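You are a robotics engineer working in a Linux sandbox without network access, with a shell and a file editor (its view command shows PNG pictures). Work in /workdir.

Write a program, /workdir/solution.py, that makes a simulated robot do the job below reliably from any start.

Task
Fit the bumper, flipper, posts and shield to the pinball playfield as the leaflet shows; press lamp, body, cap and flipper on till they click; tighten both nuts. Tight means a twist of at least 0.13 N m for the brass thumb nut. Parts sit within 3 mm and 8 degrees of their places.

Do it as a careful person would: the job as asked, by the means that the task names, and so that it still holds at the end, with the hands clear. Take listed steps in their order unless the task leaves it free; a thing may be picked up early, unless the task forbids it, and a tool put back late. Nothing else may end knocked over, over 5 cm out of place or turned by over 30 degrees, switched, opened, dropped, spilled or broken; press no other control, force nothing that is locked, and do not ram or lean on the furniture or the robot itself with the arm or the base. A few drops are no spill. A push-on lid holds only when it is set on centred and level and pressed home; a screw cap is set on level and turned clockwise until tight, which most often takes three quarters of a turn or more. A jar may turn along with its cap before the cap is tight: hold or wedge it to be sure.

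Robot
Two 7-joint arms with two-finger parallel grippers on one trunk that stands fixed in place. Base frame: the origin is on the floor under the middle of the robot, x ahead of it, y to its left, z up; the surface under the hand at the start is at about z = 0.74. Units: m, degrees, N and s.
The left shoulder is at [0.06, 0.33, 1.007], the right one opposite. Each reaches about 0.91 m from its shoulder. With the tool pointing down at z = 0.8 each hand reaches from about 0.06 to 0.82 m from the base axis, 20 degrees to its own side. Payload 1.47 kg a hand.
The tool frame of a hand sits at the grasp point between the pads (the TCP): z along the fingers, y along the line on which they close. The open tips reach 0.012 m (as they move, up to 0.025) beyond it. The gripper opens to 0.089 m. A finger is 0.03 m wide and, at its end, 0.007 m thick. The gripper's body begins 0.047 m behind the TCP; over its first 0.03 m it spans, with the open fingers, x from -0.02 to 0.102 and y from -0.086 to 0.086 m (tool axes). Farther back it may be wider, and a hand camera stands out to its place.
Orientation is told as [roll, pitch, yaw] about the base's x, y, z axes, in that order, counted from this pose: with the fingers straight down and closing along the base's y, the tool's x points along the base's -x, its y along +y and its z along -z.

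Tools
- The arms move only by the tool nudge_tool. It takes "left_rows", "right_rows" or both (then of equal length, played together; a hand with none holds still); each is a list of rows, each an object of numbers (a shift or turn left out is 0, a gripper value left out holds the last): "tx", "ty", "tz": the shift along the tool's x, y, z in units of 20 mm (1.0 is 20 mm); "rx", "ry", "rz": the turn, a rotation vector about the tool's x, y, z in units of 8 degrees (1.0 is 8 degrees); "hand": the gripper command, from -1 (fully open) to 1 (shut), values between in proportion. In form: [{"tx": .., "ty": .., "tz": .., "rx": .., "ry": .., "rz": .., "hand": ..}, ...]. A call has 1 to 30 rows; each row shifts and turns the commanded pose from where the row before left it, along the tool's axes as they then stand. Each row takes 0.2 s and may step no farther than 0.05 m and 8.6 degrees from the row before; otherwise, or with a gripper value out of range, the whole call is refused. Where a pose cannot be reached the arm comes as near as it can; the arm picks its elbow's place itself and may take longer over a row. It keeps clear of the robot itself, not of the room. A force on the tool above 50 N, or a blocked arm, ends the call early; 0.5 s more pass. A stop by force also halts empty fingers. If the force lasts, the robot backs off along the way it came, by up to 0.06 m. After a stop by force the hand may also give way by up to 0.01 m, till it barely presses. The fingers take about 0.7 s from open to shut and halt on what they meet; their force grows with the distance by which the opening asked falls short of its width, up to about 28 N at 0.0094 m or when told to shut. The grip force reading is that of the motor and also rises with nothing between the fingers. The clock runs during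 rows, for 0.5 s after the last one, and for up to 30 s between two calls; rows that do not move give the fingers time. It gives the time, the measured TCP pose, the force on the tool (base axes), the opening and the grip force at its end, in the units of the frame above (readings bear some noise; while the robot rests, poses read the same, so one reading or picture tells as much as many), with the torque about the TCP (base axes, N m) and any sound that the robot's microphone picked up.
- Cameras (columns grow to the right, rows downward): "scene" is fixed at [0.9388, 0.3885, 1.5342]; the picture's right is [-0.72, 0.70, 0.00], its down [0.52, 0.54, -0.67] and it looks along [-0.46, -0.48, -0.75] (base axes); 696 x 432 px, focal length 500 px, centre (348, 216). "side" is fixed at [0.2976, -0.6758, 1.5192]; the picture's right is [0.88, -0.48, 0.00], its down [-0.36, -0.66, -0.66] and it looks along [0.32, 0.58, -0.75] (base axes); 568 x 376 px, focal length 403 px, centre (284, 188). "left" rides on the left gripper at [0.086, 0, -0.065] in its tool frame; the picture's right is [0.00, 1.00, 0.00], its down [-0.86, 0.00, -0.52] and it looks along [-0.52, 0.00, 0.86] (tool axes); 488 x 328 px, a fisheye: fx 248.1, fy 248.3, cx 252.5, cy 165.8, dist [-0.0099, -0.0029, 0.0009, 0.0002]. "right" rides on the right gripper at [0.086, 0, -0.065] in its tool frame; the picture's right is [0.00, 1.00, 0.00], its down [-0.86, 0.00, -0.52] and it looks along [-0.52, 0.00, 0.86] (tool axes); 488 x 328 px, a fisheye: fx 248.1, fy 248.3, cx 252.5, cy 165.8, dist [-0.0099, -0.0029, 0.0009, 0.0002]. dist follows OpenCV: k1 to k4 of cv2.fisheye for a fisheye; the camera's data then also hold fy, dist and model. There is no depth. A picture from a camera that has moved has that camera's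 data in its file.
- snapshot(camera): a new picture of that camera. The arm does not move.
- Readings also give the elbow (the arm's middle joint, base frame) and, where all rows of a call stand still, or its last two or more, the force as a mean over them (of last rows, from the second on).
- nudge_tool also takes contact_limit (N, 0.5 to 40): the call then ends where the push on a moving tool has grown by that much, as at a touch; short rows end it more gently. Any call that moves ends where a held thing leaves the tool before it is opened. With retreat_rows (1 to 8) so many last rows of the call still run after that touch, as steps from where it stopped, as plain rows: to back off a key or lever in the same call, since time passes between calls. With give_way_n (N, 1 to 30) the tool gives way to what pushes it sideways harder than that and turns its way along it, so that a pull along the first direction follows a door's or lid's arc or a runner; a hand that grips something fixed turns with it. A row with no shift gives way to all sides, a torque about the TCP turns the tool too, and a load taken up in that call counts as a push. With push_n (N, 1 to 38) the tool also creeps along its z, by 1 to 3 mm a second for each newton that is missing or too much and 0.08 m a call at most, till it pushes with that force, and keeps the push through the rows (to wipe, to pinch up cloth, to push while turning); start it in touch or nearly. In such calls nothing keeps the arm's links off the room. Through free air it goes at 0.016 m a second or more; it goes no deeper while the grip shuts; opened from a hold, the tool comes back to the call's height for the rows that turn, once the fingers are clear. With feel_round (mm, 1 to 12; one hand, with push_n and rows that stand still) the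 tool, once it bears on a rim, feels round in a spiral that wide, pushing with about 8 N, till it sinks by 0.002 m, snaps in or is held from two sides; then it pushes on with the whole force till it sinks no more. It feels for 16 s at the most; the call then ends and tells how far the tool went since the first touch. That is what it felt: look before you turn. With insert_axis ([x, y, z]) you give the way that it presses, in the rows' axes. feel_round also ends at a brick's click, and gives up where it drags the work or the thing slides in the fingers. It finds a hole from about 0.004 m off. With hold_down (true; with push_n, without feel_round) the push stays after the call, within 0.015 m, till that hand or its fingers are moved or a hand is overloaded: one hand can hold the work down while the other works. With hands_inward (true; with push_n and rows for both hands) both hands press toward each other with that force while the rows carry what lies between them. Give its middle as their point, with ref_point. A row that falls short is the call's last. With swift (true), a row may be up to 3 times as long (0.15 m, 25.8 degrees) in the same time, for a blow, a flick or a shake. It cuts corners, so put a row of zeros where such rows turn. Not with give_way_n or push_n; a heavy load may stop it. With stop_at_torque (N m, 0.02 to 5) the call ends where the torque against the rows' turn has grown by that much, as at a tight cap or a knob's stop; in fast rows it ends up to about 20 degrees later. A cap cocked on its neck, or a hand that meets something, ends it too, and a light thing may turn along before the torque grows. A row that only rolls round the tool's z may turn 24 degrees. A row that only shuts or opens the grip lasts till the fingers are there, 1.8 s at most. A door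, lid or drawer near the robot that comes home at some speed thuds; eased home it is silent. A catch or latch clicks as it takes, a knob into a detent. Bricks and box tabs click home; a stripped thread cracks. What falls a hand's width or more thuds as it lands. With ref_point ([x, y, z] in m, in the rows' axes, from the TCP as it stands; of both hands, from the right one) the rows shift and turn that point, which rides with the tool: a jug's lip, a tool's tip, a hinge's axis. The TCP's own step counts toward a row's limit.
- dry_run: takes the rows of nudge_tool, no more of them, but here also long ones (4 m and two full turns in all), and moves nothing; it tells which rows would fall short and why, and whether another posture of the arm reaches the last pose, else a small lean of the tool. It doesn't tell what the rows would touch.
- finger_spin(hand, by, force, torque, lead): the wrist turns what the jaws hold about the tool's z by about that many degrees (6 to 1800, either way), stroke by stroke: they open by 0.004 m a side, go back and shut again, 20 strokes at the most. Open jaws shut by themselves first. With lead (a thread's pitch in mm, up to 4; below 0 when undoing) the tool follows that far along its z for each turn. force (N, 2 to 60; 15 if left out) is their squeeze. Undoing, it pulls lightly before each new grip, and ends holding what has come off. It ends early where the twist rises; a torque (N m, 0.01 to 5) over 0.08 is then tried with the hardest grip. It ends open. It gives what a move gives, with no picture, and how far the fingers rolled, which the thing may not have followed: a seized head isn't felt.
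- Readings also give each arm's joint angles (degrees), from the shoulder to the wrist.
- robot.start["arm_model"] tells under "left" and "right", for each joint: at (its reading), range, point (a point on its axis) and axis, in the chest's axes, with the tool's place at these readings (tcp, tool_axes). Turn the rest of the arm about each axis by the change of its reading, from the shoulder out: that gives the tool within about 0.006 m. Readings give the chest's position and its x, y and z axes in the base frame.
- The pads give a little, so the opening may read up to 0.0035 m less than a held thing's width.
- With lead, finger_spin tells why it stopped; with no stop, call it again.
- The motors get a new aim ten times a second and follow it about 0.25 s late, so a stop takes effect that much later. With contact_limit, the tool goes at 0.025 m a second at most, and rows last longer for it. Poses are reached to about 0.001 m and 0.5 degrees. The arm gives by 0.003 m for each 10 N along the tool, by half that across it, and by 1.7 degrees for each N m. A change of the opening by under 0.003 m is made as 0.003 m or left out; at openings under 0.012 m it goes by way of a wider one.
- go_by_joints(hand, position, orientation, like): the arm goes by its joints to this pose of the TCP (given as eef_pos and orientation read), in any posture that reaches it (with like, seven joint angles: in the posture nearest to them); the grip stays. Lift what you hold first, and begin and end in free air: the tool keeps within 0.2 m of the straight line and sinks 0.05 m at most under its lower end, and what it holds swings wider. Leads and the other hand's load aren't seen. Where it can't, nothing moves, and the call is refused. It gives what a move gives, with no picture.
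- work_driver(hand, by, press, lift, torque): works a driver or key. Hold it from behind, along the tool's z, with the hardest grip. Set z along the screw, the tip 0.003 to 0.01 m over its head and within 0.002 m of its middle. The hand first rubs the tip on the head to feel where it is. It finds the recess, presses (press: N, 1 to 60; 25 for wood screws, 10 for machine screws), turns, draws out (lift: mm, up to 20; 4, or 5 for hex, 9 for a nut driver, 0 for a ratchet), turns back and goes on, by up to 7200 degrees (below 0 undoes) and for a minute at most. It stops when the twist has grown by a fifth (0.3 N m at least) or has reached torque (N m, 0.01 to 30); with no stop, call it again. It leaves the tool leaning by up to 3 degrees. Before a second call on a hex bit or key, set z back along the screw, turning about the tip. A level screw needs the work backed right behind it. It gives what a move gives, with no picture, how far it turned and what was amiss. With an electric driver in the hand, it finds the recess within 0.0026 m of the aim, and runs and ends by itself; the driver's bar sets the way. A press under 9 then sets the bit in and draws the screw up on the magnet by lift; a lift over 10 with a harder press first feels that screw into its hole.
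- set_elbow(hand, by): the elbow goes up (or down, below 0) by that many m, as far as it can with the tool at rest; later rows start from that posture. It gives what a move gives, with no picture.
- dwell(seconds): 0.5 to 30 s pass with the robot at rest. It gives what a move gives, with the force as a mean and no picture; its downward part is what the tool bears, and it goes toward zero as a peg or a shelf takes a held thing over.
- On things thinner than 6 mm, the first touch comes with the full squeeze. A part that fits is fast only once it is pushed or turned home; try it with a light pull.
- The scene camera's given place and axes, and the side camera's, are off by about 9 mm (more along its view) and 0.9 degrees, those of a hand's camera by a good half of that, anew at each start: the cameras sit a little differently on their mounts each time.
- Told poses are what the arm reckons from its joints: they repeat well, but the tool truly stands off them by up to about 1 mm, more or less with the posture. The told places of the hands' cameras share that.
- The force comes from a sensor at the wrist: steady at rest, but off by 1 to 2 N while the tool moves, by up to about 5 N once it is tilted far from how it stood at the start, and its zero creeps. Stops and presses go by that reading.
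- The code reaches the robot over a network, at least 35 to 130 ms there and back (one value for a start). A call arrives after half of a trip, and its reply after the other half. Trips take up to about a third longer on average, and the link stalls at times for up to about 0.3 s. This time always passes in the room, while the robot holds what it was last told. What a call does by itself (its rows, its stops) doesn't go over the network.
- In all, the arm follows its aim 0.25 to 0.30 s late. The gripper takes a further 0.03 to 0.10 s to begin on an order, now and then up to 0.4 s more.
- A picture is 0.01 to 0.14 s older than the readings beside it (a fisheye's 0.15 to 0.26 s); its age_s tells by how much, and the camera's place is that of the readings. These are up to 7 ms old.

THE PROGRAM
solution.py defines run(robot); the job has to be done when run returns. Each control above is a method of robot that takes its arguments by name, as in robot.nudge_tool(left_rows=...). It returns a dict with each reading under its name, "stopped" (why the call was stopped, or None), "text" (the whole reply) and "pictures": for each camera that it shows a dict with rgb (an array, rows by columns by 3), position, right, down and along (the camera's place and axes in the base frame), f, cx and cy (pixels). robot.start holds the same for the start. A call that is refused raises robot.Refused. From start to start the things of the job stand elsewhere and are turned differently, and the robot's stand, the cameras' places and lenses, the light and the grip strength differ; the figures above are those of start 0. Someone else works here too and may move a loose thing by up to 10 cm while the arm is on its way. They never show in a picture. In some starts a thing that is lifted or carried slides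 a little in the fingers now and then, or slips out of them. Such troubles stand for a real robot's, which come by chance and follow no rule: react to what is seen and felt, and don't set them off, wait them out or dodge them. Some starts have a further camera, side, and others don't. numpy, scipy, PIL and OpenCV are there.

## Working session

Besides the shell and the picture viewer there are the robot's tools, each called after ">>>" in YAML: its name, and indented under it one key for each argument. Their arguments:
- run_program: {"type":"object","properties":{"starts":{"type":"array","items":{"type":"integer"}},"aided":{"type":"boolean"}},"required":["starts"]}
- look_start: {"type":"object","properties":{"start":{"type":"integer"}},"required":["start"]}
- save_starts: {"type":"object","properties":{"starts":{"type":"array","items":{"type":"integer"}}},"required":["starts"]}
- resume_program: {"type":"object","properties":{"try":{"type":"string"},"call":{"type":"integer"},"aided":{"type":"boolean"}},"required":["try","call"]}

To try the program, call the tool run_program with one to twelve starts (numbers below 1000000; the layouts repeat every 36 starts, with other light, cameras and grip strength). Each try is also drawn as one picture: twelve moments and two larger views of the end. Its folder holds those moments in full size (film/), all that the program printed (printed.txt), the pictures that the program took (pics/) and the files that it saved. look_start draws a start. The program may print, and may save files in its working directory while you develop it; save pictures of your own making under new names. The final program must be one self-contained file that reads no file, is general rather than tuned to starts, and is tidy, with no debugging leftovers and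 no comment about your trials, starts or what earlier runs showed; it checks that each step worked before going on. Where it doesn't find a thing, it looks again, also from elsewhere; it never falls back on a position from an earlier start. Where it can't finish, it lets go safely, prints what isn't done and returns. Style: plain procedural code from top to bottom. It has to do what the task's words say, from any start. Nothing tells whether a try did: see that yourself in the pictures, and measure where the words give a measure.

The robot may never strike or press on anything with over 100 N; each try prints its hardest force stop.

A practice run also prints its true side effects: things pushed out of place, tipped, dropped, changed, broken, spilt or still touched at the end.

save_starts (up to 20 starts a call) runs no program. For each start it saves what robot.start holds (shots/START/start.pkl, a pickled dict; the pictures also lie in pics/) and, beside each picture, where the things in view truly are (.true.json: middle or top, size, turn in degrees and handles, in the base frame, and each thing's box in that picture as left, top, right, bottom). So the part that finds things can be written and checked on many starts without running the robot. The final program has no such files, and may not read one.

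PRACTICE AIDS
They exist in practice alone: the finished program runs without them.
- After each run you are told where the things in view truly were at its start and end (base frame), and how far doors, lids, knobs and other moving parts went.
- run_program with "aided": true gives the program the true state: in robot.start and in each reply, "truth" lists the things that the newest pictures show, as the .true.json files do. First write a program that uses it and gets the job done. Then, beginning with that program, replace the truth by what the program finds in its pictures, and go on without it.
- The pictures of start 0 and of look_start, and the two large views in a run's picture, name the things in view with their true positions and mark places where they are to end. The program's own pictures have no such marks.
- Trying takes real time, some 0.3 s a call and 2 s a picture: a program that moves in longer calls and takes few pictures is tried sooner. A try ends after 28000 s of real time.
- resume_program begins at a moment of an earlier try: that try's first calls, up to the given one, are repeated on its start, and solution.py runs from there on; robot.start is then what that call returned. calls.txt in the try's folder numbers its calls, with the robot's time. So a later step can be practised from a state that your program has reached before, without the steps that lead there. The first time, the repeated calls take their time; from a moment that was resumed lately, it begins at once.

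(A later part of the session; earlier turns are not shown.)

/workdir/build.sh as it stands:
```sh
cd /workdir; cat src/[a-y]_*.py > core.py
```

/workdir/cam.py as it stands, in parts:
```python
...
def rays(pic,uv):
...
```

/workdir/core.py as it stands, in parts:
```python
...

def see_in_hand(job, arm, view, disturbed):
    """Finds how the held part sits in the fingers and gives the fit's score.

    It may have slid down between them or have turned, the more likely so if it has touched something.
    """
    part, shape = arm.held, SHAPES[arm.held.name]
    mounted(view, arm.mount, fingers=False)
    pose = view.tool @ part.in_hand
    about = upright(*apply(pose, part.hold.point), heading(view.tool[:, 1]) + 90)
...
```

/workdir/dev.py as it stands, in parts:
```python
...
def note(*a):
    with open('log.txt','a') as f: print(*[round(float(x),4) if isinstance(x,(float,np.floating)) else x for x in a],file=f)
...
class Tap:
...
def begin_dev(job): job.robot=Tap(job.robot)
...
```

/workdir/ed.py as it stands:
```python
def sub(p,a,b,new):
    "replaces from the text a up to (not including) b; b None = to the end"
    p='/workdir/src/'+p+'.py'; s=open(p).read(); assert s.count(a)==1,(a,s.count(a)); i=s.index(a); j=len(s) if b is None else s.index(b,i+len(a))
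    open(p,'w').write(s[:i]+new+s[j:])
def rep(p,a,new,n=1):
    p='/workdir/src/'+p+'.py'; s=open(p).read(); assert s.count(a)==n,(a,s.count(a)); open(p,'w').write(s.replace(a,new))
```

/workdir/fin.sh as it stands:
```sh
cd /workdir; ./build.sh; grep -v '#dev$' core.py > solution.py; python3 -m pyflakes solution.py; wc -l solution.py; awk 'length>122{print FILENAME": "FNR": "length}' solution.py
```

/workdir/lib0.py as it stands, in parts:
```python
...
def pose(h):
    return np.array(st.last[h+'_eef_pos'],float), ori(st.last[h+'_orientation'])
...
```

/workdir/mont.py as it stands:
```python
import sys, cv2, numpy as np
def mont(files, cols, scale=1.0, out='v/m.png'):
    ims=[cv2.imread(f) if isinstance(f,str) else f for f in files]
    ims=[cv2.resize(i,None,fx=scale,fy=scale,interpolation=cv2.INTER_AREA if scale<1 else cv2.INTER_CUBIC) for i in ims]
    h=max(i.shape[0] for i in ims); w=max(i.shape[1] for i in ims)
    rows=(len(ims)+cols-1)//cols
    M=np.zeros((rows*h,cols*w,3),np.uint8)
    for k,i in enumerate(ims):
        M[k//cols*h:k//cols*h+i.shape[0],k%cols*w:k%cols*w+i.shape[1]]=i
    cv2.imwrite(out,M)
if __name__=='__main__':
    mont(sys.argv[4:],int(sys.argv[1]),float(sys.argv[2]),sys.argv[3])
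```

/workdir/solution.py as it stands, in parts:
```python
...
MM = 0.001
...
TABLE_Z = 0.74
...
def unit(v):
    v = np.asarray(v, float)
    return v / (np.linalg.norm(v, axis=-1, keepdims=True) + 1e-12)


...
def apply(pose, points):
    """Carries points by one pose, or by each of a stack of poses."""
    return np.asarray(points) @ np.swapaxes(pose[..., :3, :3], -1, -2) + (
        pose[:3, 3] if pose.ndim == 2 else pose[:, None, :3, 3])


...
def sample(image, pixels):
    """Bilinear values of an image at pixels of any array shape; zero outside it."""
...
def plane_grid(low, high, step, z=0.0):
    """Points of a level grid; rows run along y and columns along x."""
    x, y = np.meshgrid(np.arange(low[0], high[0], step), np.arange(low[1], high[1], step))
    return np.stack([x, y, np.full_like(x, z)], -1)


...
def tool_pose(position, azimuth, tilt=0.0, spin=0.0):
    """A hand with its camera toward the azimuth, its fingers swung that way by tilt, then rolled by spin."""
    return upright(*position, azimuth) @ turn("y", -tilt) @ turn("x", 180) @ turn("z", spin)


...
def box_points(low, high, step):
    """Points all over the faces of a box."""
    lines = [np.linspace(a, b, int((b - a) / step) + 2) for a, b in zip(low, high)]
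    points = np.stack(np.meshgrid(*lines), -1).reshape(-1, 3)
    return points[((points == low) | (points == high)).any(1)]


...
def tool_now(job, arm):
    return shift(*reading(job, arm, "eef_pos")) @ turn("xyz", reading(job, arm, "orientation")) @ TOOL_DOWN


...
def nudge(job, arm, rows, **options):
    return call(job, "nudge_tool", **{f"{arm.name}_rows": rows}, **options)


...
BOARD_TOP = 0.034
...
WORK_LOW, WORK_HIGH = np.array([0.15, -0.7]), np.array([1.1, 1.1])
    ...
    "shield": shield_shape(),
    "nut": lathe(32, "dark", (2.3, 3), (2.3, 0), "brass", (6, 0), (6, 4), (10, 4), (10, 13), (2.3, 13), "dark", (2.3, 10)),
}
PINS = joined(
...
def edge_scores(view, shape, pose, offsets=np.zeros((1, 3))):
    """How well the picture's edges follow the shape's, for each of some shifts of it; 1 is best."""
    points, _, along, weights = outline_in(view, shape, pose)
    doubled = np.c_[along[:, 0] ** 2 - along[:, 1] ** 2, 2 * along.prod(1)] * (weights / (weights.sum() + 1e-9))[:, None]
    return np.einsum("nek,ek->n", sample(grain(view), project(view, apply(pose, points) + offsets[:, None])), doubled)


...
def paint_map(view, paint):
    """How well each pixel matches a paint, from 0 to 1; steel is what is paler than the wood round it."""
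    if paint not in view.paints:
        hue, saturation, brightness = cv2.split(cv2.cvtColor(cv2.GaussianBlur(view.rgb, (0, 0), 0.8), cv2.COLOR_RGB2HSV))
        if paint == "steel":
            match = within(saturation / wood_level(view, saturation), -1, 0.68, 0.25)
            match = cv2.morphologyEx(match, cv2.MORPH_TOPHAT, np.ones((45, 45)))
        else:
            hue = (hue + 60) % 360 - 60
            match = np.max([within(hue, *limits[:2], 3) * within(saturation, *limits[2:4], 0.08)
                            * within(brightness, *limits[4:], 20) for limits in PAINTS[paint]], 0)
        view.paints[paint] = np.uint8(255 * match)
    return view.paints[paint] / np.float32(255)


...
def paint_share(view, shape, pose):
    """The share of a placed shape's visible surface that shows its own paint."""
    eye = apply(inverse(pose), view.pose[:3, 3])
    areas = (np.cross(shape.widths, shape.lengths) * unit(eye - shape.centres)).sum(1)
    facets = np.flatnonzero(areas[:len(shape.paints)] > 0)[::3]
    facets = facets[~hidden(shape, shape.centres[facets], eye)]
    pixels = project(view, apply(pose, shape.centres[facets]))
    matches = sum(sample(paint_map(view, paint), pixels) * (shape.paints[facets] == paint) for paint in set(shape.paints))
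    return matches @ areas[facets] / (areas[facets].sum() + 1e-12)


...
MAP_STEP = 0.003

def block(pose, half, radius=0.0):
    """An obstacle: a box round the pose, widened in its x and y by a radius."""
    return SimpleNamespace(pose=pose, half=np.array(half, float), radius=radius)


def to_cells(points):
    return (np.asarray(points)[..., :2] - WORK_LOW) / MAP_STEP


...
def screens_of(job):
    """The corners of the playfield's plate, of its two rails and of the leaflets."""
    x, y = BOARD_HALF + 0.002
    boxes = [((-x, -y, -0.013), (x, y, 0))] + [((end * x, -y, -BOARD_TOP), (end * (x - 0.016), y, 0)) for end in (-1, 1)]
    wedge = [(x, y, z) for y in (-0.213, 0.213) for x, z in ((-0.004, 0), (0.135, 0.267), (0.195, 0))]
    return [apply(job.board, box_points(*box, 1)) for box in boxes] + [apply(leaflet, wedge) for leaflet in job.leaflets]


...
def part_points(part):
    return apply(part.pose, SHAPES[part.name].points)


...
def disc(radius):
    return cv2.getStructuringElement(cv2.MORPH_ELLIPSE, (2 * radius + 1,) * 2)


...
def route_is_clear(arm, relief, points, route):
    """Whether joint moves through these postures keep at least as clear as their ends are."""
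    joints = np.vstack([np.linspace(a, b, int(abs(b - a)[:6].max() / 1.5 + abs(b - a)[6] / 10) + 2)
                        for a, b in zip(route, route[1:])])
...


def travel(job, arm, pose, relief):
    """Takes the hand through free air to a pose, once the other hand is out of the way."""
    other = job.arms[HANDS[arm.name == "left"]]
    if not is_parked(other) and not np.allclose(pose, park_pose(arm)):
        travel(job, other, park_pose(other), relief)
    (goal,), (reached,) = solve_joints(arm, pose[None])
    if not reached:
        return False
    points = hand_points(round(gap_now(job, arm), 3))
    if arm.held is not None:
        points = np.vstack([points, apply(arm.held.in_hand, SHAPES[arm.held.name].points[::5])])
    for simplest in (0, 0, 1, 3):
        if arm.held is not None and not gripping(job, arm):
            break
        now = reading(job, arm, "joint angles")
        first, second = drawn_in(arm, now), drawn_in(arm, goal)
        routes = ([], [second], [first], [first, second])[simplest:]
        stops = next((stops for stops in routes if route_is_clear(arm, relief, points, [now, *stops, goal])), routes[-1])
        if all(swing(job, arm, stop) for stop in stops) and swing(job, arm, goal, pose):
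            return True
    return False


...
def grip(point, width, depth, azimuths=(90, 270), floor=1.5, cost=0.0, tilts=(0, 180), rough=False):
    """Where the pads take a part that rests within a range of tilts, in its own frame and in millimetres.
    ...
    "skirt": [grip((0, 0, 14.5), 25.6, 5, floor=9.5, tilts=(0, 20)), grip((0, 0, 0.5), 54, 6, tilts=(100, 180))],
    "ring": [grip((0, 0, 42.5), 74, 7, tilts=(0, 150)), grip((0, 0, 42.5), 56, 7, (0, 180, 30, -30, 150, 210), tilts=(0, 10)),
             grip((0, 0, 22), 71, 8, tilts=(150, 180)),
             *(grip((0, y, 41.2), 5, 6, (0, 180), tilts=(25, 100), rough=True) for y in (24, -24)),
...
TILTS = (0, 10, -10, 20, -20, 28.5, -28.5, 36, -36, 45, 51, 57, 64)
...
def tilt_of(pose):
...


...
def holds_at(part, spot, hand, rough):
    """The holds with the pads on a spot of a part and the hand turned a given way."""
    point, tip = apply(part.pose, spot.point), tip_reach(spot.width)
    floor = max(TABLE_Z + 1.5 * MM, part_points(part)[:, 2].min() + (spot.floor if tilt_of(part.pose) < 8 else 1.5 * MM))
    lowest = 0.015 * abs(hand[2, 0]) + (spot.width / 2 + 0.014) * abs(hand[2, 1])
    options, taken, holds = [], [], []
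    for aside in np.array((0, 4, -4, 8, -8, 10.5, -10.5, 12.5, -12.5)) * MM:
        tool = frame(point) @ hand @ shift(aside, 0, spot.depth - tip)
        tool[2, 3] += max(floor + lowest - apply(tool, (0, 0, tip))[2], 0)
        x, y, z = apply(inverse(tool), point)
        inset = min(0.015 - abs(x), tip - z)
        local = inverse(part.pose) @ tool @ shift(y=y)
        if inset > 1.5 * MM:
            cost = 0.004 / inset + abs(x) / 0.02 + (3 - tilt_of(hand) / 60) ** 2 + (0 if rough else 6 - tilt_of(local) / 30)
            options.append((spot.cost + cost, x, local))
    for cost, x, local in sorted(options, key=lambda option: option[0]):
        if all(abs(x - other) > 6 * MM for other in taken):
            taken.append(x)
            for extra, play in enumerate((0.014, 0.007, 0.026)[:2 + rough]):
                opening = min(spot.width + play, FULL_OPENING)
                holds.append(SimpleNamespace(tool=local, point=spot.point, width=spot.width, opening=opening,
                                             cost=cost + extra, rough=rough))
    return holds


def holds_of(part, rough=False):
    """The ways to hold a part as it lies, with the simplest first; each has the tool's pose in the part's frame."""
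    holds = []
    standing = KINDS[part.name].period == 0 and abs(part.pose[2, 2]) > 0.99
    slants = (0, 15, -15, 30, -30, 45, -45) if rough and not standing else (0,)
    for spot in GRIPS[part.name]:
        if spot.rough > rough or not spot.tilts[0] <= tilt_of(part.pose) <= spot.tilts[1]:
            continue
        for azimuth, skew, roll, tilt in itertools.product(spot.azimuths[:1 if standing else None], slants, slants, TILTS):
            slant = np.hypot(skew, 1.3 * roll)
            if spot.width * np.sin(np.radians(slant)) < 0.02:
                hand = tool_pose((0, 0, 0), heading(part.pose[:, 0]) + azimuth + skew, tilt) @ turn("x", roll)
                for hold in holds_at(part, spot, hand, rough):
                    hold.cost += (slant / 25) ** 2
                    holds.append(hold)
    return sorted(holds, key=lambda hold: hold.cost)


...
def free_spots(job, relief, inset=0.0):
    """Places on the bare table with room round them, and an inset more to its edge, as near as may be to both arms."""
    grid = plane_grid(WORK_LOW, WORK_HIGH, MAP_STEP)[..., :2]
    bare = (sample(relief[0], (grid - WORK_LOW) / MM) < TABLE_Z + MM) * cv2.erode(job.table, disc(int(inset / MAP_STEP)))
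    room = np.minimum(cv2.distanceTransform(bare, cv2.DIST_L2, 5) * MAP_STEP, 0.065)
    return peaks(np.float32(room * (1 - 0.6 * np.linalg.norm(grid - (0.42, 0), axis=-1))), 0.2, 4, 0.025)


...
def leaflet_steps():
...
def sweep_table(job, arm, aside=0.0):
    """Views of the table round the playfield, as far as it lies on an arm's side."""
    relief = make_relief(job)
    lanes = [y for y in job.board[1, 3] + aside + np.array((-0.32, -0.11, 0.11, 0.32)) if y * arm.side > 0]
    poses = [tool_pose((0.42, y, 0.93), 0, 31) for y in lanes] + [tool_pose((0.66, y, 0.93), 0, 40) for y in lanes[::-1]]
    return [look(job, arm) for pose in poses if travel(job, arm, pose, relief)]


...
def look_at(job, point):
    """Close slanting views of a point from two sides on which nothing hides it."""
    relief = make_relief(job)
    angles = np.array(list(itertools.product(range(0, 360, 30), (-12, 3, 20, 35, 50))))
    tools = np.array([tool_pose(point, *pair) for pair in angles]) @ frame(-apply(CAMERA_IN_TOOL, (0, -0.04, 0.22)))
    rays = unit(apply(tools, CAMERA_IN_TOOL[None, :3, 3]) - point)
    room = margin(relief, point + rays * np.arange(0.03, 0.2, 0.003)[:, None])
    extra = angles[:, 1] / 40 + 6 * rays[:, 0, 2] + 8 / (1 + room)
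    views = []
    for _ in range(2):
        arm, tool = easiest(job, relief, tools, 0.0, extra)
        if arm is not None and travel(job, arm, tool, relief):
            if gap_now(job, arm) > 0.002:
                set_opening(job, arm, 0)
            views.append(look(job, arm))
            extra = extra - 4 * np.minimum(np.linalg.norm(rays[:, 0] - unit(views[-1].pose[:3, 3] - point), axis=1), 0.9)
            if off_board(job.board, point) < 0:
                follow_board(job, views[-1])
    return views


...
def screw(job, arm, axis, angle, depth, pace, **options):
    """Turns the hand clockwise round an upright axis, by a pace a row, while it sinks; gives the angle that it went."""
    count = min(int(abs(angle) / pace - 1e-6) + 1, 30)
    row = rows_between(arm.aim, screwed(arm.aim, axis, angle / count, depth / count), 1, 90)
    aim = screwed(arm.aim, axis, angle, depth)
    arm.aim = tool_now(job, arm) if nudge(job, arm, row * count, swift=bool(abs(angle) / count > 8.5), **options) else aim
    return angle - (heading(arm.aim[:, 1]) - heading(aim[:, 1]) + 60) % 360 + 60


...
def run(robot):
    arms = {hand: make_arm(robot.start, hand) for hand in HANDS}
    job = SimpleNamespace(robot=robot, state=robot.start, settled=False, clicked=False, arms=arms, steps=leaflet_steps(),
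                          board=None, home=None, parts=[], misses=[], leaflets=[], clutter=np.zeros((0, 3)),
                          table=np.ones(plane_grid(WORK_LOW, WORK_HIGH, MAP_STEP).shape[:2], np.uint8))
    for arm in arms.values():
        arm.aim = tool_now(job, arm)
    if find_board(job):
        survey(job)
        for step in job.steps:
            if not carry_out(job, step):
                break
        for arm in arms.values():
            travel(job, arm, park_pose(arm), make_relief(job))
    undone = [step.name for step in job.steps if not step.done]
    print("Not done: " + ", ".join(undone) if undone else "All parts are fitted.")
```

```bash
cd /workdir && cat > e8.py <<'EOF'
from ed import *
sub('f_find','def block(','def to_cells','')
rep('e_shapes','''(10, 13), (2.3, 13), "dark", (2.3, 10)),''','''(10, 13), (2.3, 13),
                 "dark", (2.3, 10)),''')
rep('e_shapes','''    doubled = np.c_[along[:, 0] ** 2 - along[:, 1] ** 2, 2 * along.prod(1)] * (weights / (weights.sum() + 1e-9))[:, None]
''','''    shares = weights / (weights.sum() + 1e-9)
    doubled = np.c_[along[:, 0] ** 2 - along[:, 1] ** 2, 2 * along.prod(1)] * shares[:, None]
''')
rep('f_find','''        hue, saturation, brightness = cv2.split(cv2.cvtColor(cv2.GaussianBlur(view.rgb, (0, 0), 0.8), cv2.COLOR_RGB2HSV))
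''','''        smooth = cv2.GaussianBlur(view.rgb, (0, 0), 0.8)
        hue, saturation, brightness = cv2.split(cv2.cvtColor(smooth, cv2.COLOR_RGB2HSV))
''')
rep('f_find','''(shape.paints[facets] == paint) for paint in set(shape.paints))''','''(shape.paints[facets] == paint)
                  for paint in set(shape.paints))''')
rep('f_find','''    boxes = [((-x, -y, -0.013), (x, y, 0))] + [((end * x, -y, -BOARD_TOP), (end * (x - 0.016), y, 0)) for end in (-1, 1)]
''','''    rails = [((end * x, -y, -BOARD_TOP), (end * (x - 0.016), y, 0)) for end in (-1, 1)]
    boxes = [apply(job.board, box_points(*box, 1)) for box in [((-x, -y, -0.013), (x, y, 0))] + rails]
''')
rep('f_find','''    return [apply(job.board, box_points(*box, 1)) for box in boxes] + [apply''','''    return boxes + [apply''')
rep('g_room','''        stops = next((stops for stops in routes if route_is_clear(arm, relief, points, [now, *stops, goal])), routes[-1])
''','''        clear = (stops for stops in routes if route_is_clear(arm, relief, points, [now, *stops, goal]))
        stops = next(clear, routes[-1])
''')
rep('h_plan','''tilts=(0, 150)), grip((0, 0, 42.5), 56''','''tilts=(0, 150)),
             grip((0, 0, 42.5), 56''')
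rep('h_plan','''    floor = max(TABLE_Z + 1.5 * MM, part_points(part)[:, 2].min() + (spot.floor if tilt_of(part.pose) < 8 else 1.5 * MM))
''','''    floor = part_points(part)[:, 2].min() + (spot.floor if tilt_of(part.pose) < 8 else 1.5 * MM)
    floor = max(floor, TABLE_Z + 1.5 * MM)
''')
rep('h_plan','''(3 - tilt_of(hand) / 60) ** 2 + (0 if rough else 6 - tilt_of(local) / 30)
''','''(3 - tilt_of(hand) / 60) ** 2
            cost += 0 if rough else 6 - tilt_of(local) / 30
''')
rep('h_plan','''        for azimuth, skew, roll, tilt in itertools.product(spot.azimuths[:1 if standing else None], slants, slants, TILTS):
''','''        azimuths = spot.azimuths[:1] if standing else spot.azimuths
        for azimuth, skew, roll, tilt in itertools.product(azimuths, slants, slants, TILTS):
''')
rep('h_plan','''    bare = (sample(relief[0], (grid - WORK_LOW) / MM) < TABLE_Z + MM) * cv2.erode(job.table, disc(int(inset / MAP_STEP)))
''','''    bare = cv2.erode(job.table, disc(int(inset / MAP_STEP)))
    bare[sample(relief[0], (grid - WORK_LOW) / MM) >= TABLE_Z + MM] = 0
''')
rep('i_look','''    poses = [tool_pose((0.42, y, 0.93), 0, 31) for y in lanes] + [tool_pose((0.66, y, 0.93), 0, 40) for y in lanes[::-1]]
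''','''    poses = [tool_pose((0.42, y, 0.93), 0, 31) for y in lanes]
    poses += [tool_pose((0.66, y, 0.93), 0, 40) for y in lanes[::-1]]
''')
rep('i_look','''            extra = extra - 4 * np.minimum(np.linalg.norm(rays[:, 0] - unit(views[-1].pose[:3, 3] - point), axis=1), 0.9)
''','''            apart = np.linalg.norm(rays[:, 0] - unit(views[-1].pose[:3, 3] - point), axis=1)
            extra = extra - 4 * np.minimum(apart, 0.9)
''')
rep('j_hand','''    arm.aim = tool_now(job, arm) if nudge(job, arm, row * count, swift=bool(abs(angle) / count > 8.5), **options) else aim
''','''    stopped = nudge(job, arm, row * count, swift=bool(abs(angle) / count > 8.5), **options)
    arm.aim = tool_now(job, arm) if stopped else aim
''')
rep('k_run','''arms=arms, steps=leaflet_steps(),
                          board=None, home=None, parts=[], misses=[], leaflets=[], clutter=np.zeros((0, 3)),
                          table=np.ones(plane_grid(WORK_LOW, WORK_HIGH, MAP_STEP).shape[:2], np.uint8))
''','''arms=arms,
                          steps=leaflet_steps(), board=None, home=None, parts=[], misses=[], leaflets=[],
                          table=np.ones(plane_grid(WORK_LOW, WORK_HIGH, MAP_STEP).shape[:2], np.uint8),
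                          clutter=np.zeros((0, 3)))
''')
EOF
python3 e8.py; sh fin.sh 2>&1 | grep -v pyflakes; awk 'length>120' solution.py; python3 - <<'EOF'
import ast,builtins,sys
src=open('/workdir/solution.py').read()
t=ast.parse(src)
import symtable
top=symtable.symtable(src,'s','exec')
g={s.get_name() for s in top.get_symbols() if s.is_assigned() or s.is_imported() or s.is_namespace()}
used=set()
def walk(tb):
    for s in tb.get_symbols():
        if s.is_referenced() and (s.is_global() or tb is top):
            used.add(s.get_name())
            if s.get_name() not in g and not hasattr(builtins,s.get_name()): print('UNDEF',tb.get_name(),s.get_name())
        if tb is not top and s.is_local() and not s.is_referenced() and s.get_name() not in('_','.0'):
            # used by children?
            def inchild(x):
                return any((s.get_name() in [q.get_name() for q in c.get_symbols() if q.is_referenced()]) or inchild(c) for c in x.get_children())
            if not inchild(tb): print('unused local',tb.get_name(),s.get_name())
    for c in tb.get_children(): walk(c)
walk(top)
print('unused globals',g-used)
EOF
grep -n "note(\|keep(\|truth\|#dev" solution.py; python3 -c "import solution"
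```

```text
2072 solution.py
unused local box_points step
unused local search_shape shape
unused local fit_shape shape
unused local paint_map brightness
unused local find_leaflets pose
unused local screens_of wedge
unused local rest_poses place
unused local rest_poses height
unused local worth hull
unused local likeness shape
unused local likeness pose
unused local likeness weight
unused local leaned about
unused local make_relief without
unused local hand_points spare
unused local easiest relief
unused local easiest opening
unused local easiest extra
unused local loose_parts name
unused local calibrate relief
unused local calibrate distance
unused local calibrate pose
unused local sweep_table arm
unused local sweep_table relief
unused local forget part
unused local look_over_board ahead
unused local see_in_hand job
unused local see_in_hand slack
unused local slide_board studs
unused local press_home top
unused globals {'shield_grip', 'run'}
```

```bash
cd /workdir && cat mk.sh && cat dev.py | head -150 && grep -n "#dev" src/*.py | cut -c1-170
```

```text
# development build: one file with the dev hooks in
cd /workdir; ./build.sh
(echo 'import sys; sys.path.insert(0,"/workdir"); import dev'; cat core.py) > solution.py
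python3 -m pyflakes core.py 2>/dev/null | grep -Ev "'(note_plan|note|st|keep|heard|true_offset|checkpoint|begin_dev|end_dev)'"
import sys,pickle,time
sys.path.insert(0,'/workdir')
from core import *
np.set_printoptions(precision=3,suppress=True,linewidth=200)
def save(name,view,/,**k):
    d=dict(vars(view)); d['rgb']=view.rgb.astype(np.uint8); d['clear']=view.clear.astype(np.uint8); d['grain']=None; d['paints']={}; d.update(k)
    pickle.dump(d,open(name+'.pkl','wb'))
def load(f):
    d=pickle.load(open(f,'rb')); d['rgb']=d['rgb'].astype(np.float32); d['clear']=d['clear'].astype(np.float32); d['grain']=None; d['paints']={}; return SimpleNamespace(**d)
def begin(robot):
    job=SimpleNamespace(robot=robot,state=robot.start,settled=False,arms={h:make_arm(robot.start,h) for h in HANDS})
    for a in job.arms.values(): a.aim=tool_now(job,a)
    return job
def go(job,arm,pose):
    q,ok=solve_joints(arm,pose[None])
    if not ok[0]: print('no ik',pose[:3,3]); return False
    return swing(job,arm,pose,q[0])
def park(job,arm): go(job,arm,tool_pose((0.33,0.5*arm.side,1.08),30*arm.side,0))
def calib(job,arm,board):
    c=board[:3,3]; az=heading(c-arm.shoulder); out=unit((c-arm.shoulder)*(1,1,0))
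    views=[]
    for tilts,spins,d in [((5,15,25,35),(-90,0,90),0.13),((35,45,55),(90,0,-90),0.15)]:
        for t in tilts:
            p=tool_pose(c,az,t)@shift(z=-d)
            if solve_joints(arm,(shift(*out*0.02)@p)[None])[1][0]: break
        for s in spins:
            if go(job,arm,p@turn('z',s)):
                views.append(look(job,arm)); save(f'cal_{arm.name}_{len(views)}',views[-1])
    tr=[locate_print(v,board) for v in views]
    print([(int(t.count),round(float(t.share),2)) for t in tr])
    ok=[i for i,t in enumerate(tr) if t.share>0.4]
    arm.mount,b,sw=fit_mount([views[i] for i in ok],[tr[i] for i in ok])
    print(arm.name,'mount',untwist(arm.mount),'board',untwist(b),sw*1000)
    return b
def first_board(job):
    return max((match_print(make_view(job.robot.start['pictures'][h])) for h in HANDS),key=lambda r:r[1])[0]
def crop(view,c,half,px=380):
    "virtual pinhole looking at c; returns image and a projector"
    c=np.array(c,float); d=unit(c-view.pose[:3,3]); r=unit(np.cross(view.pose[:3,1],d)) if abs(d[2])>0.95 else unit(np.cross(d,UP)); dn=np.cross(d,r)
    g=plane_grid((-half,-half),(half-1e-9,half-1e-9),2*half/px)
    uv=project(view,c+g[...,:1]*r+g[...,1:2]*dn).astype(np.float32)
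    im=cv2.remap(view.rgb,uv,None,cv2.INTER_CUBIC).clip(0,255).astype(np.uint8)[...,::-1].copy()
    D=np.linalg.norm(c-view.pose[:3,3])
    def pr(P):
        q=np.asarray(P)-view.pose[:3,3]; s=D/(q@d)
        return np.stack([(q@r*s+half)/(2*half)*px,(q@dn*s+half)/(2*half)*px],-1)
    return im,pr
def dots(im,uv,col=(0,255,0),r=0):
    for u in np.reshape(uv,(-1,2)):
        if np.isfinite(u).all() and abs(u).max()<1e5: cv2.circle(im,(int(round(u[0])),int(round(u[1]))),r,col,-1)
def label(im,t,y=12,col=(255,255,255)): cv2.putText(im,str(t),(3,y),0,.42,(0,0,0),3); cv2.putText(im,str(t),(3,y),0,.42,col)
from mont import mont
import os
def start_no(): return int(os.getcwd().split('start')[-1].split('_')[0])
def elevation(v,T,lo=(-0.02,-0.005),hi=(0.02,0.055),step=0.00015,gamma=0.7,tick=0.005):
    "picture laid on the vertical plane through T's z axis facing the camera"
    c=apply(inverse(T),v.pose[:3,3]); r=unit(np.cross(UP,c))
    g=plane_grid(lo,hi,step)[::-1]; P=g[...,:1]*r+g[...,1:2]*UP
    im=cv2.remap(v.rgb,project(v,apply(T,P)).astype(np.float32),None,cv2.INTER_CUBIC).clip(0,255); im=(255*(im/255)**gamma).astype(np.uint8)[...,::-1].copy()
    for x in np.arange(np.ceil(lo[0]/tick-1e-6)*tick,hi[0],tick):
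        for y in np.arange(np.ceil(lo[1]/tick-1e-6)*tick,hi[1],tick):
            big=abs(round(x/tick))%2==0 and abs(round(y/tick))%2==0
            dots(im,[((x-lo[0])/step,len(g)-1-(y-lo[1])/step)],(0,0,255) if big else (0,255,0),1 if big else 0)
    label(im,f'el {np.degrees(np.arctan2(c[2]-0.02,np.hypot(*c[:2]))):.0f} d {np.linalg.norm(c):.2f}')
    return im
def overlay(v,shape,pose,px=320,half=None,text=None):
    c=apply(pose,(shape.centres.max(0)+shape.centres.min(0))/2); half=half or np.linalg.norm(np.ptp(shape.centres,axis=0))*0.5
    im,pr=crop(v,c,half,px); pts=outline_in(v,shape,pose)[0]; dots(im,pr(apply(pose,pts)),(255,0,255),1)
    if text is not None: label(im,text)
    return im
def tune(make,p0,sets,slack=(3,3,3,5,5,5),rounds=4,sig=1.5):
    "sets: list of [views,pose]; fits shape parameters"
    p=np.array(p0,float)+0.013
    for it in range(rounds):
        S=make(p); D=[]
        for i in range(len(p)):
            for e in (1e-4,-1e-4):
                q=p.copy(); q[i]+=e; S2=make(q)
                if len(S2.points)==len(S.points): break
            D.append((S2.points-S.points)/e)
        D=np.array(D); E=[]
        for k,st in enumerate(sets):
            st[1]=fit_shape(st[0],S,st[1],slack)[1]
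            for v in st[0]:
                ch=seen_edges(S,apply(inverse(st[1]),v.pose[:3,3])); E.append((k,v,D[:,ch],find_shape_edges(v,S,st[1],3 if it<2 else 1.5)))
        def cost(x):
            d=x[:len(p)]; T=[st[1]@twist(x[len(p)+6*k:][:6]) for k,st in enumerate(sets)]
            return np.concatenate([(p+d-p0)/sig,x[len(p):]/3]+[w*soften(2*((project(v,apply(T[k],P+np.tensordot(d,DD,1)))-px)*ac).sum(1)) for k,v,DD,(P,px,ac,w) in E])
        x=least_squares(cost,np.zeros(len(p)+6*len(sets)),method='lm',max_nfev=300).x; p+=x[:len(p)]
        for k,st in enumerate(sets): st[1]=st[1]@twist(x[len(p)+6*k:][:6])
        print(p.round(2),[round(float(np.mean([edge_scores(v,make(p),st[1])[0] for v in st[0]])),3) for st in sets])
    return make(p)
NAMES=dict(spring='skirt spring',skirt='yellow bumper skirt',ring='kicker ring',lamp='orange bumper lamp',body='white bumper body',cap='red bumper cap',flipper='flipper bat',post='green star post',shield='orange slingshot shield',nut='brass thumb nut')
KIND={v:k for k,v in NAMES.items()}
def truth_poses(t):
    k=KIND[t['name']]; c=t['centre']; y=t['yaw']
    if k=='ring': return [upright(*c,y+a)@turn('x',t['tilt'])@shift(z=-0.022) for a in (0,180)]
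    if k=='lamp': return [upright(*c[:2],0.7462,a)@turn('y',89)@shift(z=-0.013) for a in range(0,360,15)]
    if k=='flipper': return [upright(*c[:2],0.74,y)@shift(0.0222,0.0125)@turn('z',210)]
    if k=='shield': return [upright(*c[:2],0.758,y)@shift(0.0063,0.006)]
    return [upright(*c[:2],0.74)]
def good_views(vs,c,n=3):
    def q(v):
        if sample(v.clear,project(v,c+lifted(arc((0,0),0.03,12)[0]))).min()<0.9: return 9
        d=v.pose[:3,3]-c; return np.linalg.norm(d)**2/d[2]
    return [v for v in sorted(vs,key=q)[:n] if q(v)<1]
import glob
def survey_data(s):
    o=pickle.load(open(f'runs/009_start{s}/out.pkl','rb'))
    vs=[load(f) for f in sorted(glob.glob(f'runs/009_start{s}/s_*.pkl'))]
    vs=[v for v in vs if v.pose[1,3]<o['left'][1,3]+0.36]
    vs+=[mounted(v,o['m'+v.hand]) for v in map(load,sorted(glob.glob(f'runs/009_start{s}/cal_*.pkl')))]
    return o,vs
import builtins
def note(*a):
    with open('log.txt','a') as f: print(*[round(float(x),4) if isinstance(x,(float,np.floating)) else x for x in a],file=f)
builtins.note=note; builtins.save=save
def known_job(robot,s=None):
    "job with offline survey results"
    s=start_no() if s is None else s
    st=pickle.load(open(f'/workdir/shots/{s}/start.pkl','rb'))
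    job=pickle.load(open(f'/workdir/v/job{s}.pkl','rb')); o=pickle.load(open(f'/workdir/runs/009_start{s}/out.pkl','rb'))
    job.robot=robot; job.state=robot.start; job.settled=False; job.arms={h:make_arm(st,h) for h in HANDS}; job.clutter=np.zeros((0,3))
    for a in job.arms.values(): a.aim=tool_now(job,a); a.mount=o['m'+a.name]
    job.steps=leaflet_steps()
    for p in job.parts:
        p.placed=False; t=tilt_of(p.pose); t=min(KINDS[p.name].tilts,key=lambda x:abs(x-t))
        p.pose=resting(p.name,apply(p.pose,KINDS[p.name].middle),heading(p.pose[:,0]) if t==0 else heading(p.pose[:,2])+90,t,REST_HEIGHT*(p.name=='shield'))
    return job
def tru(job,cam,names=None):
    r=job.robot.snapshot(camera=cam)
    for t in r.get('truth',[]):
        if names is None or any(n in t['name'] for n in names): note('   truth',t['name'],(apply(inverse(job.board),t['centre'])*1000).round(1),t['yaw'],t['tilt'],(np.array(t['foot_top_z'])-0.774)*1000)
def st(job,arm,tag):
    s=job.state; p=arm.held
    z=untwist(inverse(job.board)@tool_now(job,arm)@p.in_hand)[:3] if p is not None else apply(inverse(job.board),apply(tool_now(job,arm),(0,0,tip_reach(reading(job,arm,'opening')))))*1000
    note('  ',tag,z.round(1),'F',reading(job,arm,'force'),'op',reading(job,arm,'opening'),[l[:160] if 'force on the tool changed' not in l else 'touch' for l in s['text'].split('\n') if not l.startswith(('left','right','chest','clock','stops so'))])
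builtins.st=st
def keep(job,tag,view,part=None,**k):
    job.kept=getattr(job,'kept',0)+1
    if part is not None: k.update(name=part.name,part=part.pose)
    save(f'{job.kept:03}_{part.name if part else ""}_{tag}',view,board=getattr(job,'board',None),**k)
builtins.keep=keep; builtins.probe=lambda *a:None
class Tap:
    "counts calls and remembers the newest truth"
    def __init__(s,robot): s.r=robot; s.start=robot.start; s.Refused=robot.Refused; s.truth=robot.start.get('truth',[]); s.n=0
    def __getattr__(s,k):
        def f(**a):
            r=getattr(s.r,k)(**a); s.n+=1
            if k=='snapshot': s.truth=r.get('truth',[])
src/b_arm.py:123:        note("   refused", control, str(refusal)[:150]) #dev
src/b_arm.py:127:    heard(job) #dev
src/b_arm.py:164:        if abs(reading(job, arm, "joint angles") - posture).max() > 25: note("   posture", reading(job, arm, "joint angles").round(), posture.round()) #d
src/f_find.py:332:            note("   found", part.name, round(part.score, 2), middle_of(part), round(tilt_of(part.pose)), true_offset(job, part.name, part.pose, part.po
src/f_find.py:335:            if len(doubtful) < 3: note("   doubt", part.name, round(part.score, 2), middle_of(part), round(tilt_of(part.pose))) #dev
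src/i_look.py:13:    note("board", score) #dev
src/i_look.py:32:    note("calib", arm.name, len(good), untwist(arm.mount).round(1)) #dev
src/i_look.py:51:    for view in views: keep(job, "survey", view) #dev
src/i_look.py:76:            keep(job, "close", views[-1]) #dev
src/i_look.py:108:            for view in views: keep(job, "again", view) #dev
src/i_look.py:136:    note("   board", track.count, round(track.share, 2), untwist(inverse(job.board) @ track.pose).round(1)) #dev
src/i_look.py:175:    note("   seated", round(score, 2), true_offset(job, step.name, seat, seat)) #dev
src/j_hand.py:61:        st(job, arm, "push") #dev
src/j_hand.py:62:    note("   pressed", round(max(pushes)), job.clicked) #dev
src/j_hand.py:64:    st(job, arm, "eased") #dev
src/j_hand.py:85:    note("   resight", round(score, 2), untwist(inverse(plan.start) @ part.pose).round(1)) #dev
src/j_hand.py:86:    keep(job, "pre", view, part) #dev
src/j_hand.py:91:        if job.state["stopped"]: st(job, arm, "down") #dev
src/j_hand.py:97:            st(job, arm, "grip") #dev
src/j_hand.py:123:    st(job, arm, "set down") #dev
src/j_hand.py:151:    note("   inhand", round(score, 2), untwist(inverse(about) @ fitted @ inverse(pose) @ about).round(1), true_offset(job, part.name, pose, about)) #dev
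src/j_hand.py:153:    keep(job, "hov", view, part, nominal=pose, about=about) #dev
src/j_hand.py:162:    st(job, arm, "shove") #dev
src/j_hand.py:165:        st(job, arm, "feel") #dev
src/j_hand.py:181:        st(job, arm, "touch") #dev
src/j_hand.py:245:            st(job, arm, "slid") #dev
src/j_hand.py:267:    st(job, arm, "top") #dev
src/j_hand.py:316:    note("   strokes", arm.name, plan.angle, round(180 - tilt_of(top)), plan.hold.opening) #dev
src/j_hand.py:331:        st(job, arm, f"stroke {depth / NUT_PITCH:.2f} {stroke:.0f} {torques[0]}") #dev
src/j_hand.py:341:    note(f"   tight {reached} turns {depth / NUT_PITCH:.2f}") #dev
src/k_run.py:14:        note("   MISS", taken, gap_now(job, arm)) #dev
src/k_run.py:26:    if placed: keep(job, "post", views[0], part) #dev
src/k_run.py:51:            note_plan(job, step, plan) #dev
src/k_run.py:70:    begin_dev(job) #dev
src/k_run.py:76:            checkpoint(job) #dev
src/k_run.py:78:                note("FAILED", step.name); continue #dev
src/k_run.py:84:    end_dev(job) #dev
```

```bash
cd /workdir && cat > e9.py <<'EOF'
from ed import *
rep('j_hand','def see_in_hand(job, arm, view, disturbed):','def see_in_hand(arm, view, disturbed):')
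rep('j_hand','see_in_hand(job, arm,','see_in_hand(arm,',2)
rep('j_hand','''    note("   inhand"''','''    job = arm.job #dev
    note("   inhand"''')
rep('k_run','''    begin_dev(job) #dev
''','''    begin_dev(job) #dev
    for arm in arms.values(): arm.job = job #dev
''')
EOF
sed -n 150,260p dev.py; sed -n 62,90p src/k_run.py
```

```text
            if k=='snapshot': s.truth=r.get('truth',[])
            return r
        return f
T0=time.time()
def begin_dev(job): job.robot=Tap(job.robot)
def heard(job):
    l=[l[:110] for l in job.state['text'].split('\n') if l.startswith('heard') and 'snap' not in l or l.startswith('stopped') and 'as much as was asked' not in l and 'it sank' not in l]
    if l: note('   !!',job.robot.n,l)
BOX={'flipper':apply(inverse(shift(0.0222,0.0125)@turn('z',210)),(0,0,0.011)),'shield':(-0.0063,-0.006,0.0015),'ring':(0,0,0.022),'spring':(0,0,0.0045)}
def true_offset(job,name,pose,about):
    c=apply(pose,BOX.get(name,(0,0,SHAPES[name].points[:,2].max()/2)))
    T=[t for t in job.robot.truth if t['name']==NAMES[name]]
    if not T: return ''
    t=min(T,key=lambda t:np.linalg.norm(t['centre']-c)); return f"true {((t['centre']-c)@about[:3,:3]*1e3).round(1)} tilt {t['tilt']}"
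def checkpoint(job):
    d={k:v for k,v in vars(job).items() if k not in('robot','state')}
    pickle.dump(d,open(f'job_{job.robot.n:03}.pk','wb'))
def end_dev(job):
    note('END',[s.name for s in job.steps if not s.done],'clock',job.state['clock'],'real',round(time.time()-T0),'cpu',round(time.process_time()))
_keep=keep
def keep(job,tag,view,part=None,**k): _keep(job,tag,view,part,truth=job.robot.truth,**k)
for f in (begin_dev,heard,true_offset,checkpoint,end_dev,keep): setattr(builtins,f.__name__,f)
def resume(robot,d,n):
    job=SimpleNamespace(**pickle.load(open(f'/workdir/runs/{d}/job_{n:03}.pk','rb')))
    job.robot=Tap(robot); job.robot.n=n; job.state=robot.start
    if 'left_eef_pos' not in job.state: job.state=job.robot.dwell(seconds=0.5)
    return job
def offline(run,name=None,k=0):
    "the job as it stood before the k-th step of that name"
    fs=sorted(glob.glob(f'/workdir/runs/{run}/job_*.pk'),key=lambda f:int(f[:-3].split('_')[-1]))
    i=0 if name is None else [s.name for s in leaflet_steps()].index(name)+k
    job=SimpleNamespace(**pickle.load(open(fs[i],'rb'))); return job,job.steps[i]
_offline=offline
def offline(run,name=None,k=0):
    job,step=_offline(run,name,k); job.misses=getattr(job,'misses',[])
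    if os.path.exists(f'/workdir/runs/{run}/room.pk'): job.leaflets,job.clutter=pickle.load(open(f'/workdir/runs/{run}/room.pk','rb'))
    return job,step
def desc(pl):
    if pl is None: return 'NO PLAN'
    f=lambda a:f"az{heading(a[:,0]):.0f} t{np.degrees(np.arcsin(a[2,0])):.0f} r{np.degrees(np.arcsin(a[2,1])):.0f}".replace(' r0','').replace(' r-0','')
    return f"{pl.arm.name} {'direct' if pl.direct else 'STAGE rough' if pl.hold.rough else 'STAGE'} c{pl.cost:.1f} w{pl.hold.width*1e3:.0f}/{pl.hold.opening*1e3:.0f} {f(pl.start@pl.hold.tool)} > {f(pl.goal@pl.hold.tool)} tilt {tilt_of(pl.start):.0f}>{tilt_of(pl.goal):.0f}"
def note_plan(job,step,plan):
    note(step.name,desc(plan),'t',job.state['clock'],'n',job.robot.n)
    if job.misses or plan is None or not plan.direct: pickle.dump({k:v for k,v in vars(job).items() if k not in('robot','state')},open(f'mid_{job.robot.n:03}.pk','wb'))
builtins.note_plan=note_plan
def tumble(job,name,angle,G):
    "test: turns a part over and lets it fall"
    if not loose_parts(job,name): return
    part=loose_parts(job,name)[0]; relief=make_relief(job,part); job.misses=[]; job.clicked=False
    spots=free_spots(job,relief); yaw0=np.random.RandomState(job.robot.n).randint(360)
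    def ends(hold):
        out=[]
        if name=='flipper' and hold.width<0.05: return [shift(z=5)]
        for way in (1,-1):
            pose=twist((0,0,0,*way*angle*(part.pose@hold.tool)[:3,1]))@part.pose; P=apply(pose,SHAPES[name].points)
            pose=shift(*-P[:,:2].mean(0),-P[:,2].min())@pose
            if tilt_of(pose)>tilt_of(part.pose)+40: out+=[upright(*s,TABLE_Z+0.015,y+yaw0)@pose for s in spots for y in range(0,360,60)]
        return out or [shift(z=5)]
    plan=plan_move(job,relief,part,ends,direct=False)
    note('TUMBLE',name,desc(plan))
    if plan: plan.gap=0.01; G['move_part'](job,next(s for s in job.steps if s.name==name and not s.done),plan)
builtins.tumble=tumble


def run(robot):
    arms = {hand: make_arm(robot.start, hand) for hand in HANDS}
    job = SimpleNamespace(robot=robot, state=robot.start, settled=False, clicked=False, arms=arms,
                          steps=leaflet_steps(), board=None, home=None, parts=[], misses=[], leaflets=[],
                          table=np.ones(plane_grid(WORK_LOW, WORK_HIGH, MAP_STEP).shape[:2], np.uint8),
                          clutter=np.zeros((0, 3)))
    begin_dev(job) #dev
    for arm in arms.values():
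        arm.aim = tool_now(job, arm)
    if find_board(job):
        survey(job)
        for step in job.steps:
            checkpoint(job) #dev
            if not carry_out(job, step):
                note("FAILED", step.name); continue #dev
                break
        for arm in arms.values():
            travel(job, arm, park_pose(arm), make_relief(job))
    undone = [step.name for step in job.steps if not step.done]
    print("Not done: " + ", ".join(undone) if undone else "All parts are fitted.")
    end_dev(job) #dev
```

```bash
cd /workdir && cat > e9.py <<'EOF'
from ed import *
rep('j_hand','def see_in_hand(job, arm, view, disturbed):','def see_in_hand(arm, view, disturbed):')
rep('j_hand','see_in_hand(job, arm,','see_in_hand(arm,',2)
rep('j_hand','''    note("   inhand"''','''    job = JOB #dev
    note("   inhand"''')
EOF
python3 e9.py
cat >> dev.py <<'EOF'
def begin_dev(job): job.robot=Tap(job.robot); builtins.JOB=job
builtins.begin_dev=begin_dev
_resume=resume
def resume(*a):
    builtins.JOB=_resume(*a); return builtins.JOB
EOF
sh fin.sh 2>&1 | grep -v pyflakes; python3 -c "import solution"; grep -n "see_in_hand" solution.py; cp solution.py v/clean1.py; md5sum solution.py
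```

```text
2072 solution.py
1787:def see_in_hand(arm, view, disturbed):
1856:        score = see_in_hand(arm, view, attempt > 0)
1863:            on = see_in_hand(arm, look(job, arm), True) > 0.5 * score and tilt_of(part.pose) < 10
4f9c73348d00dd8152de58f2ead5ab2a  solution.py
```

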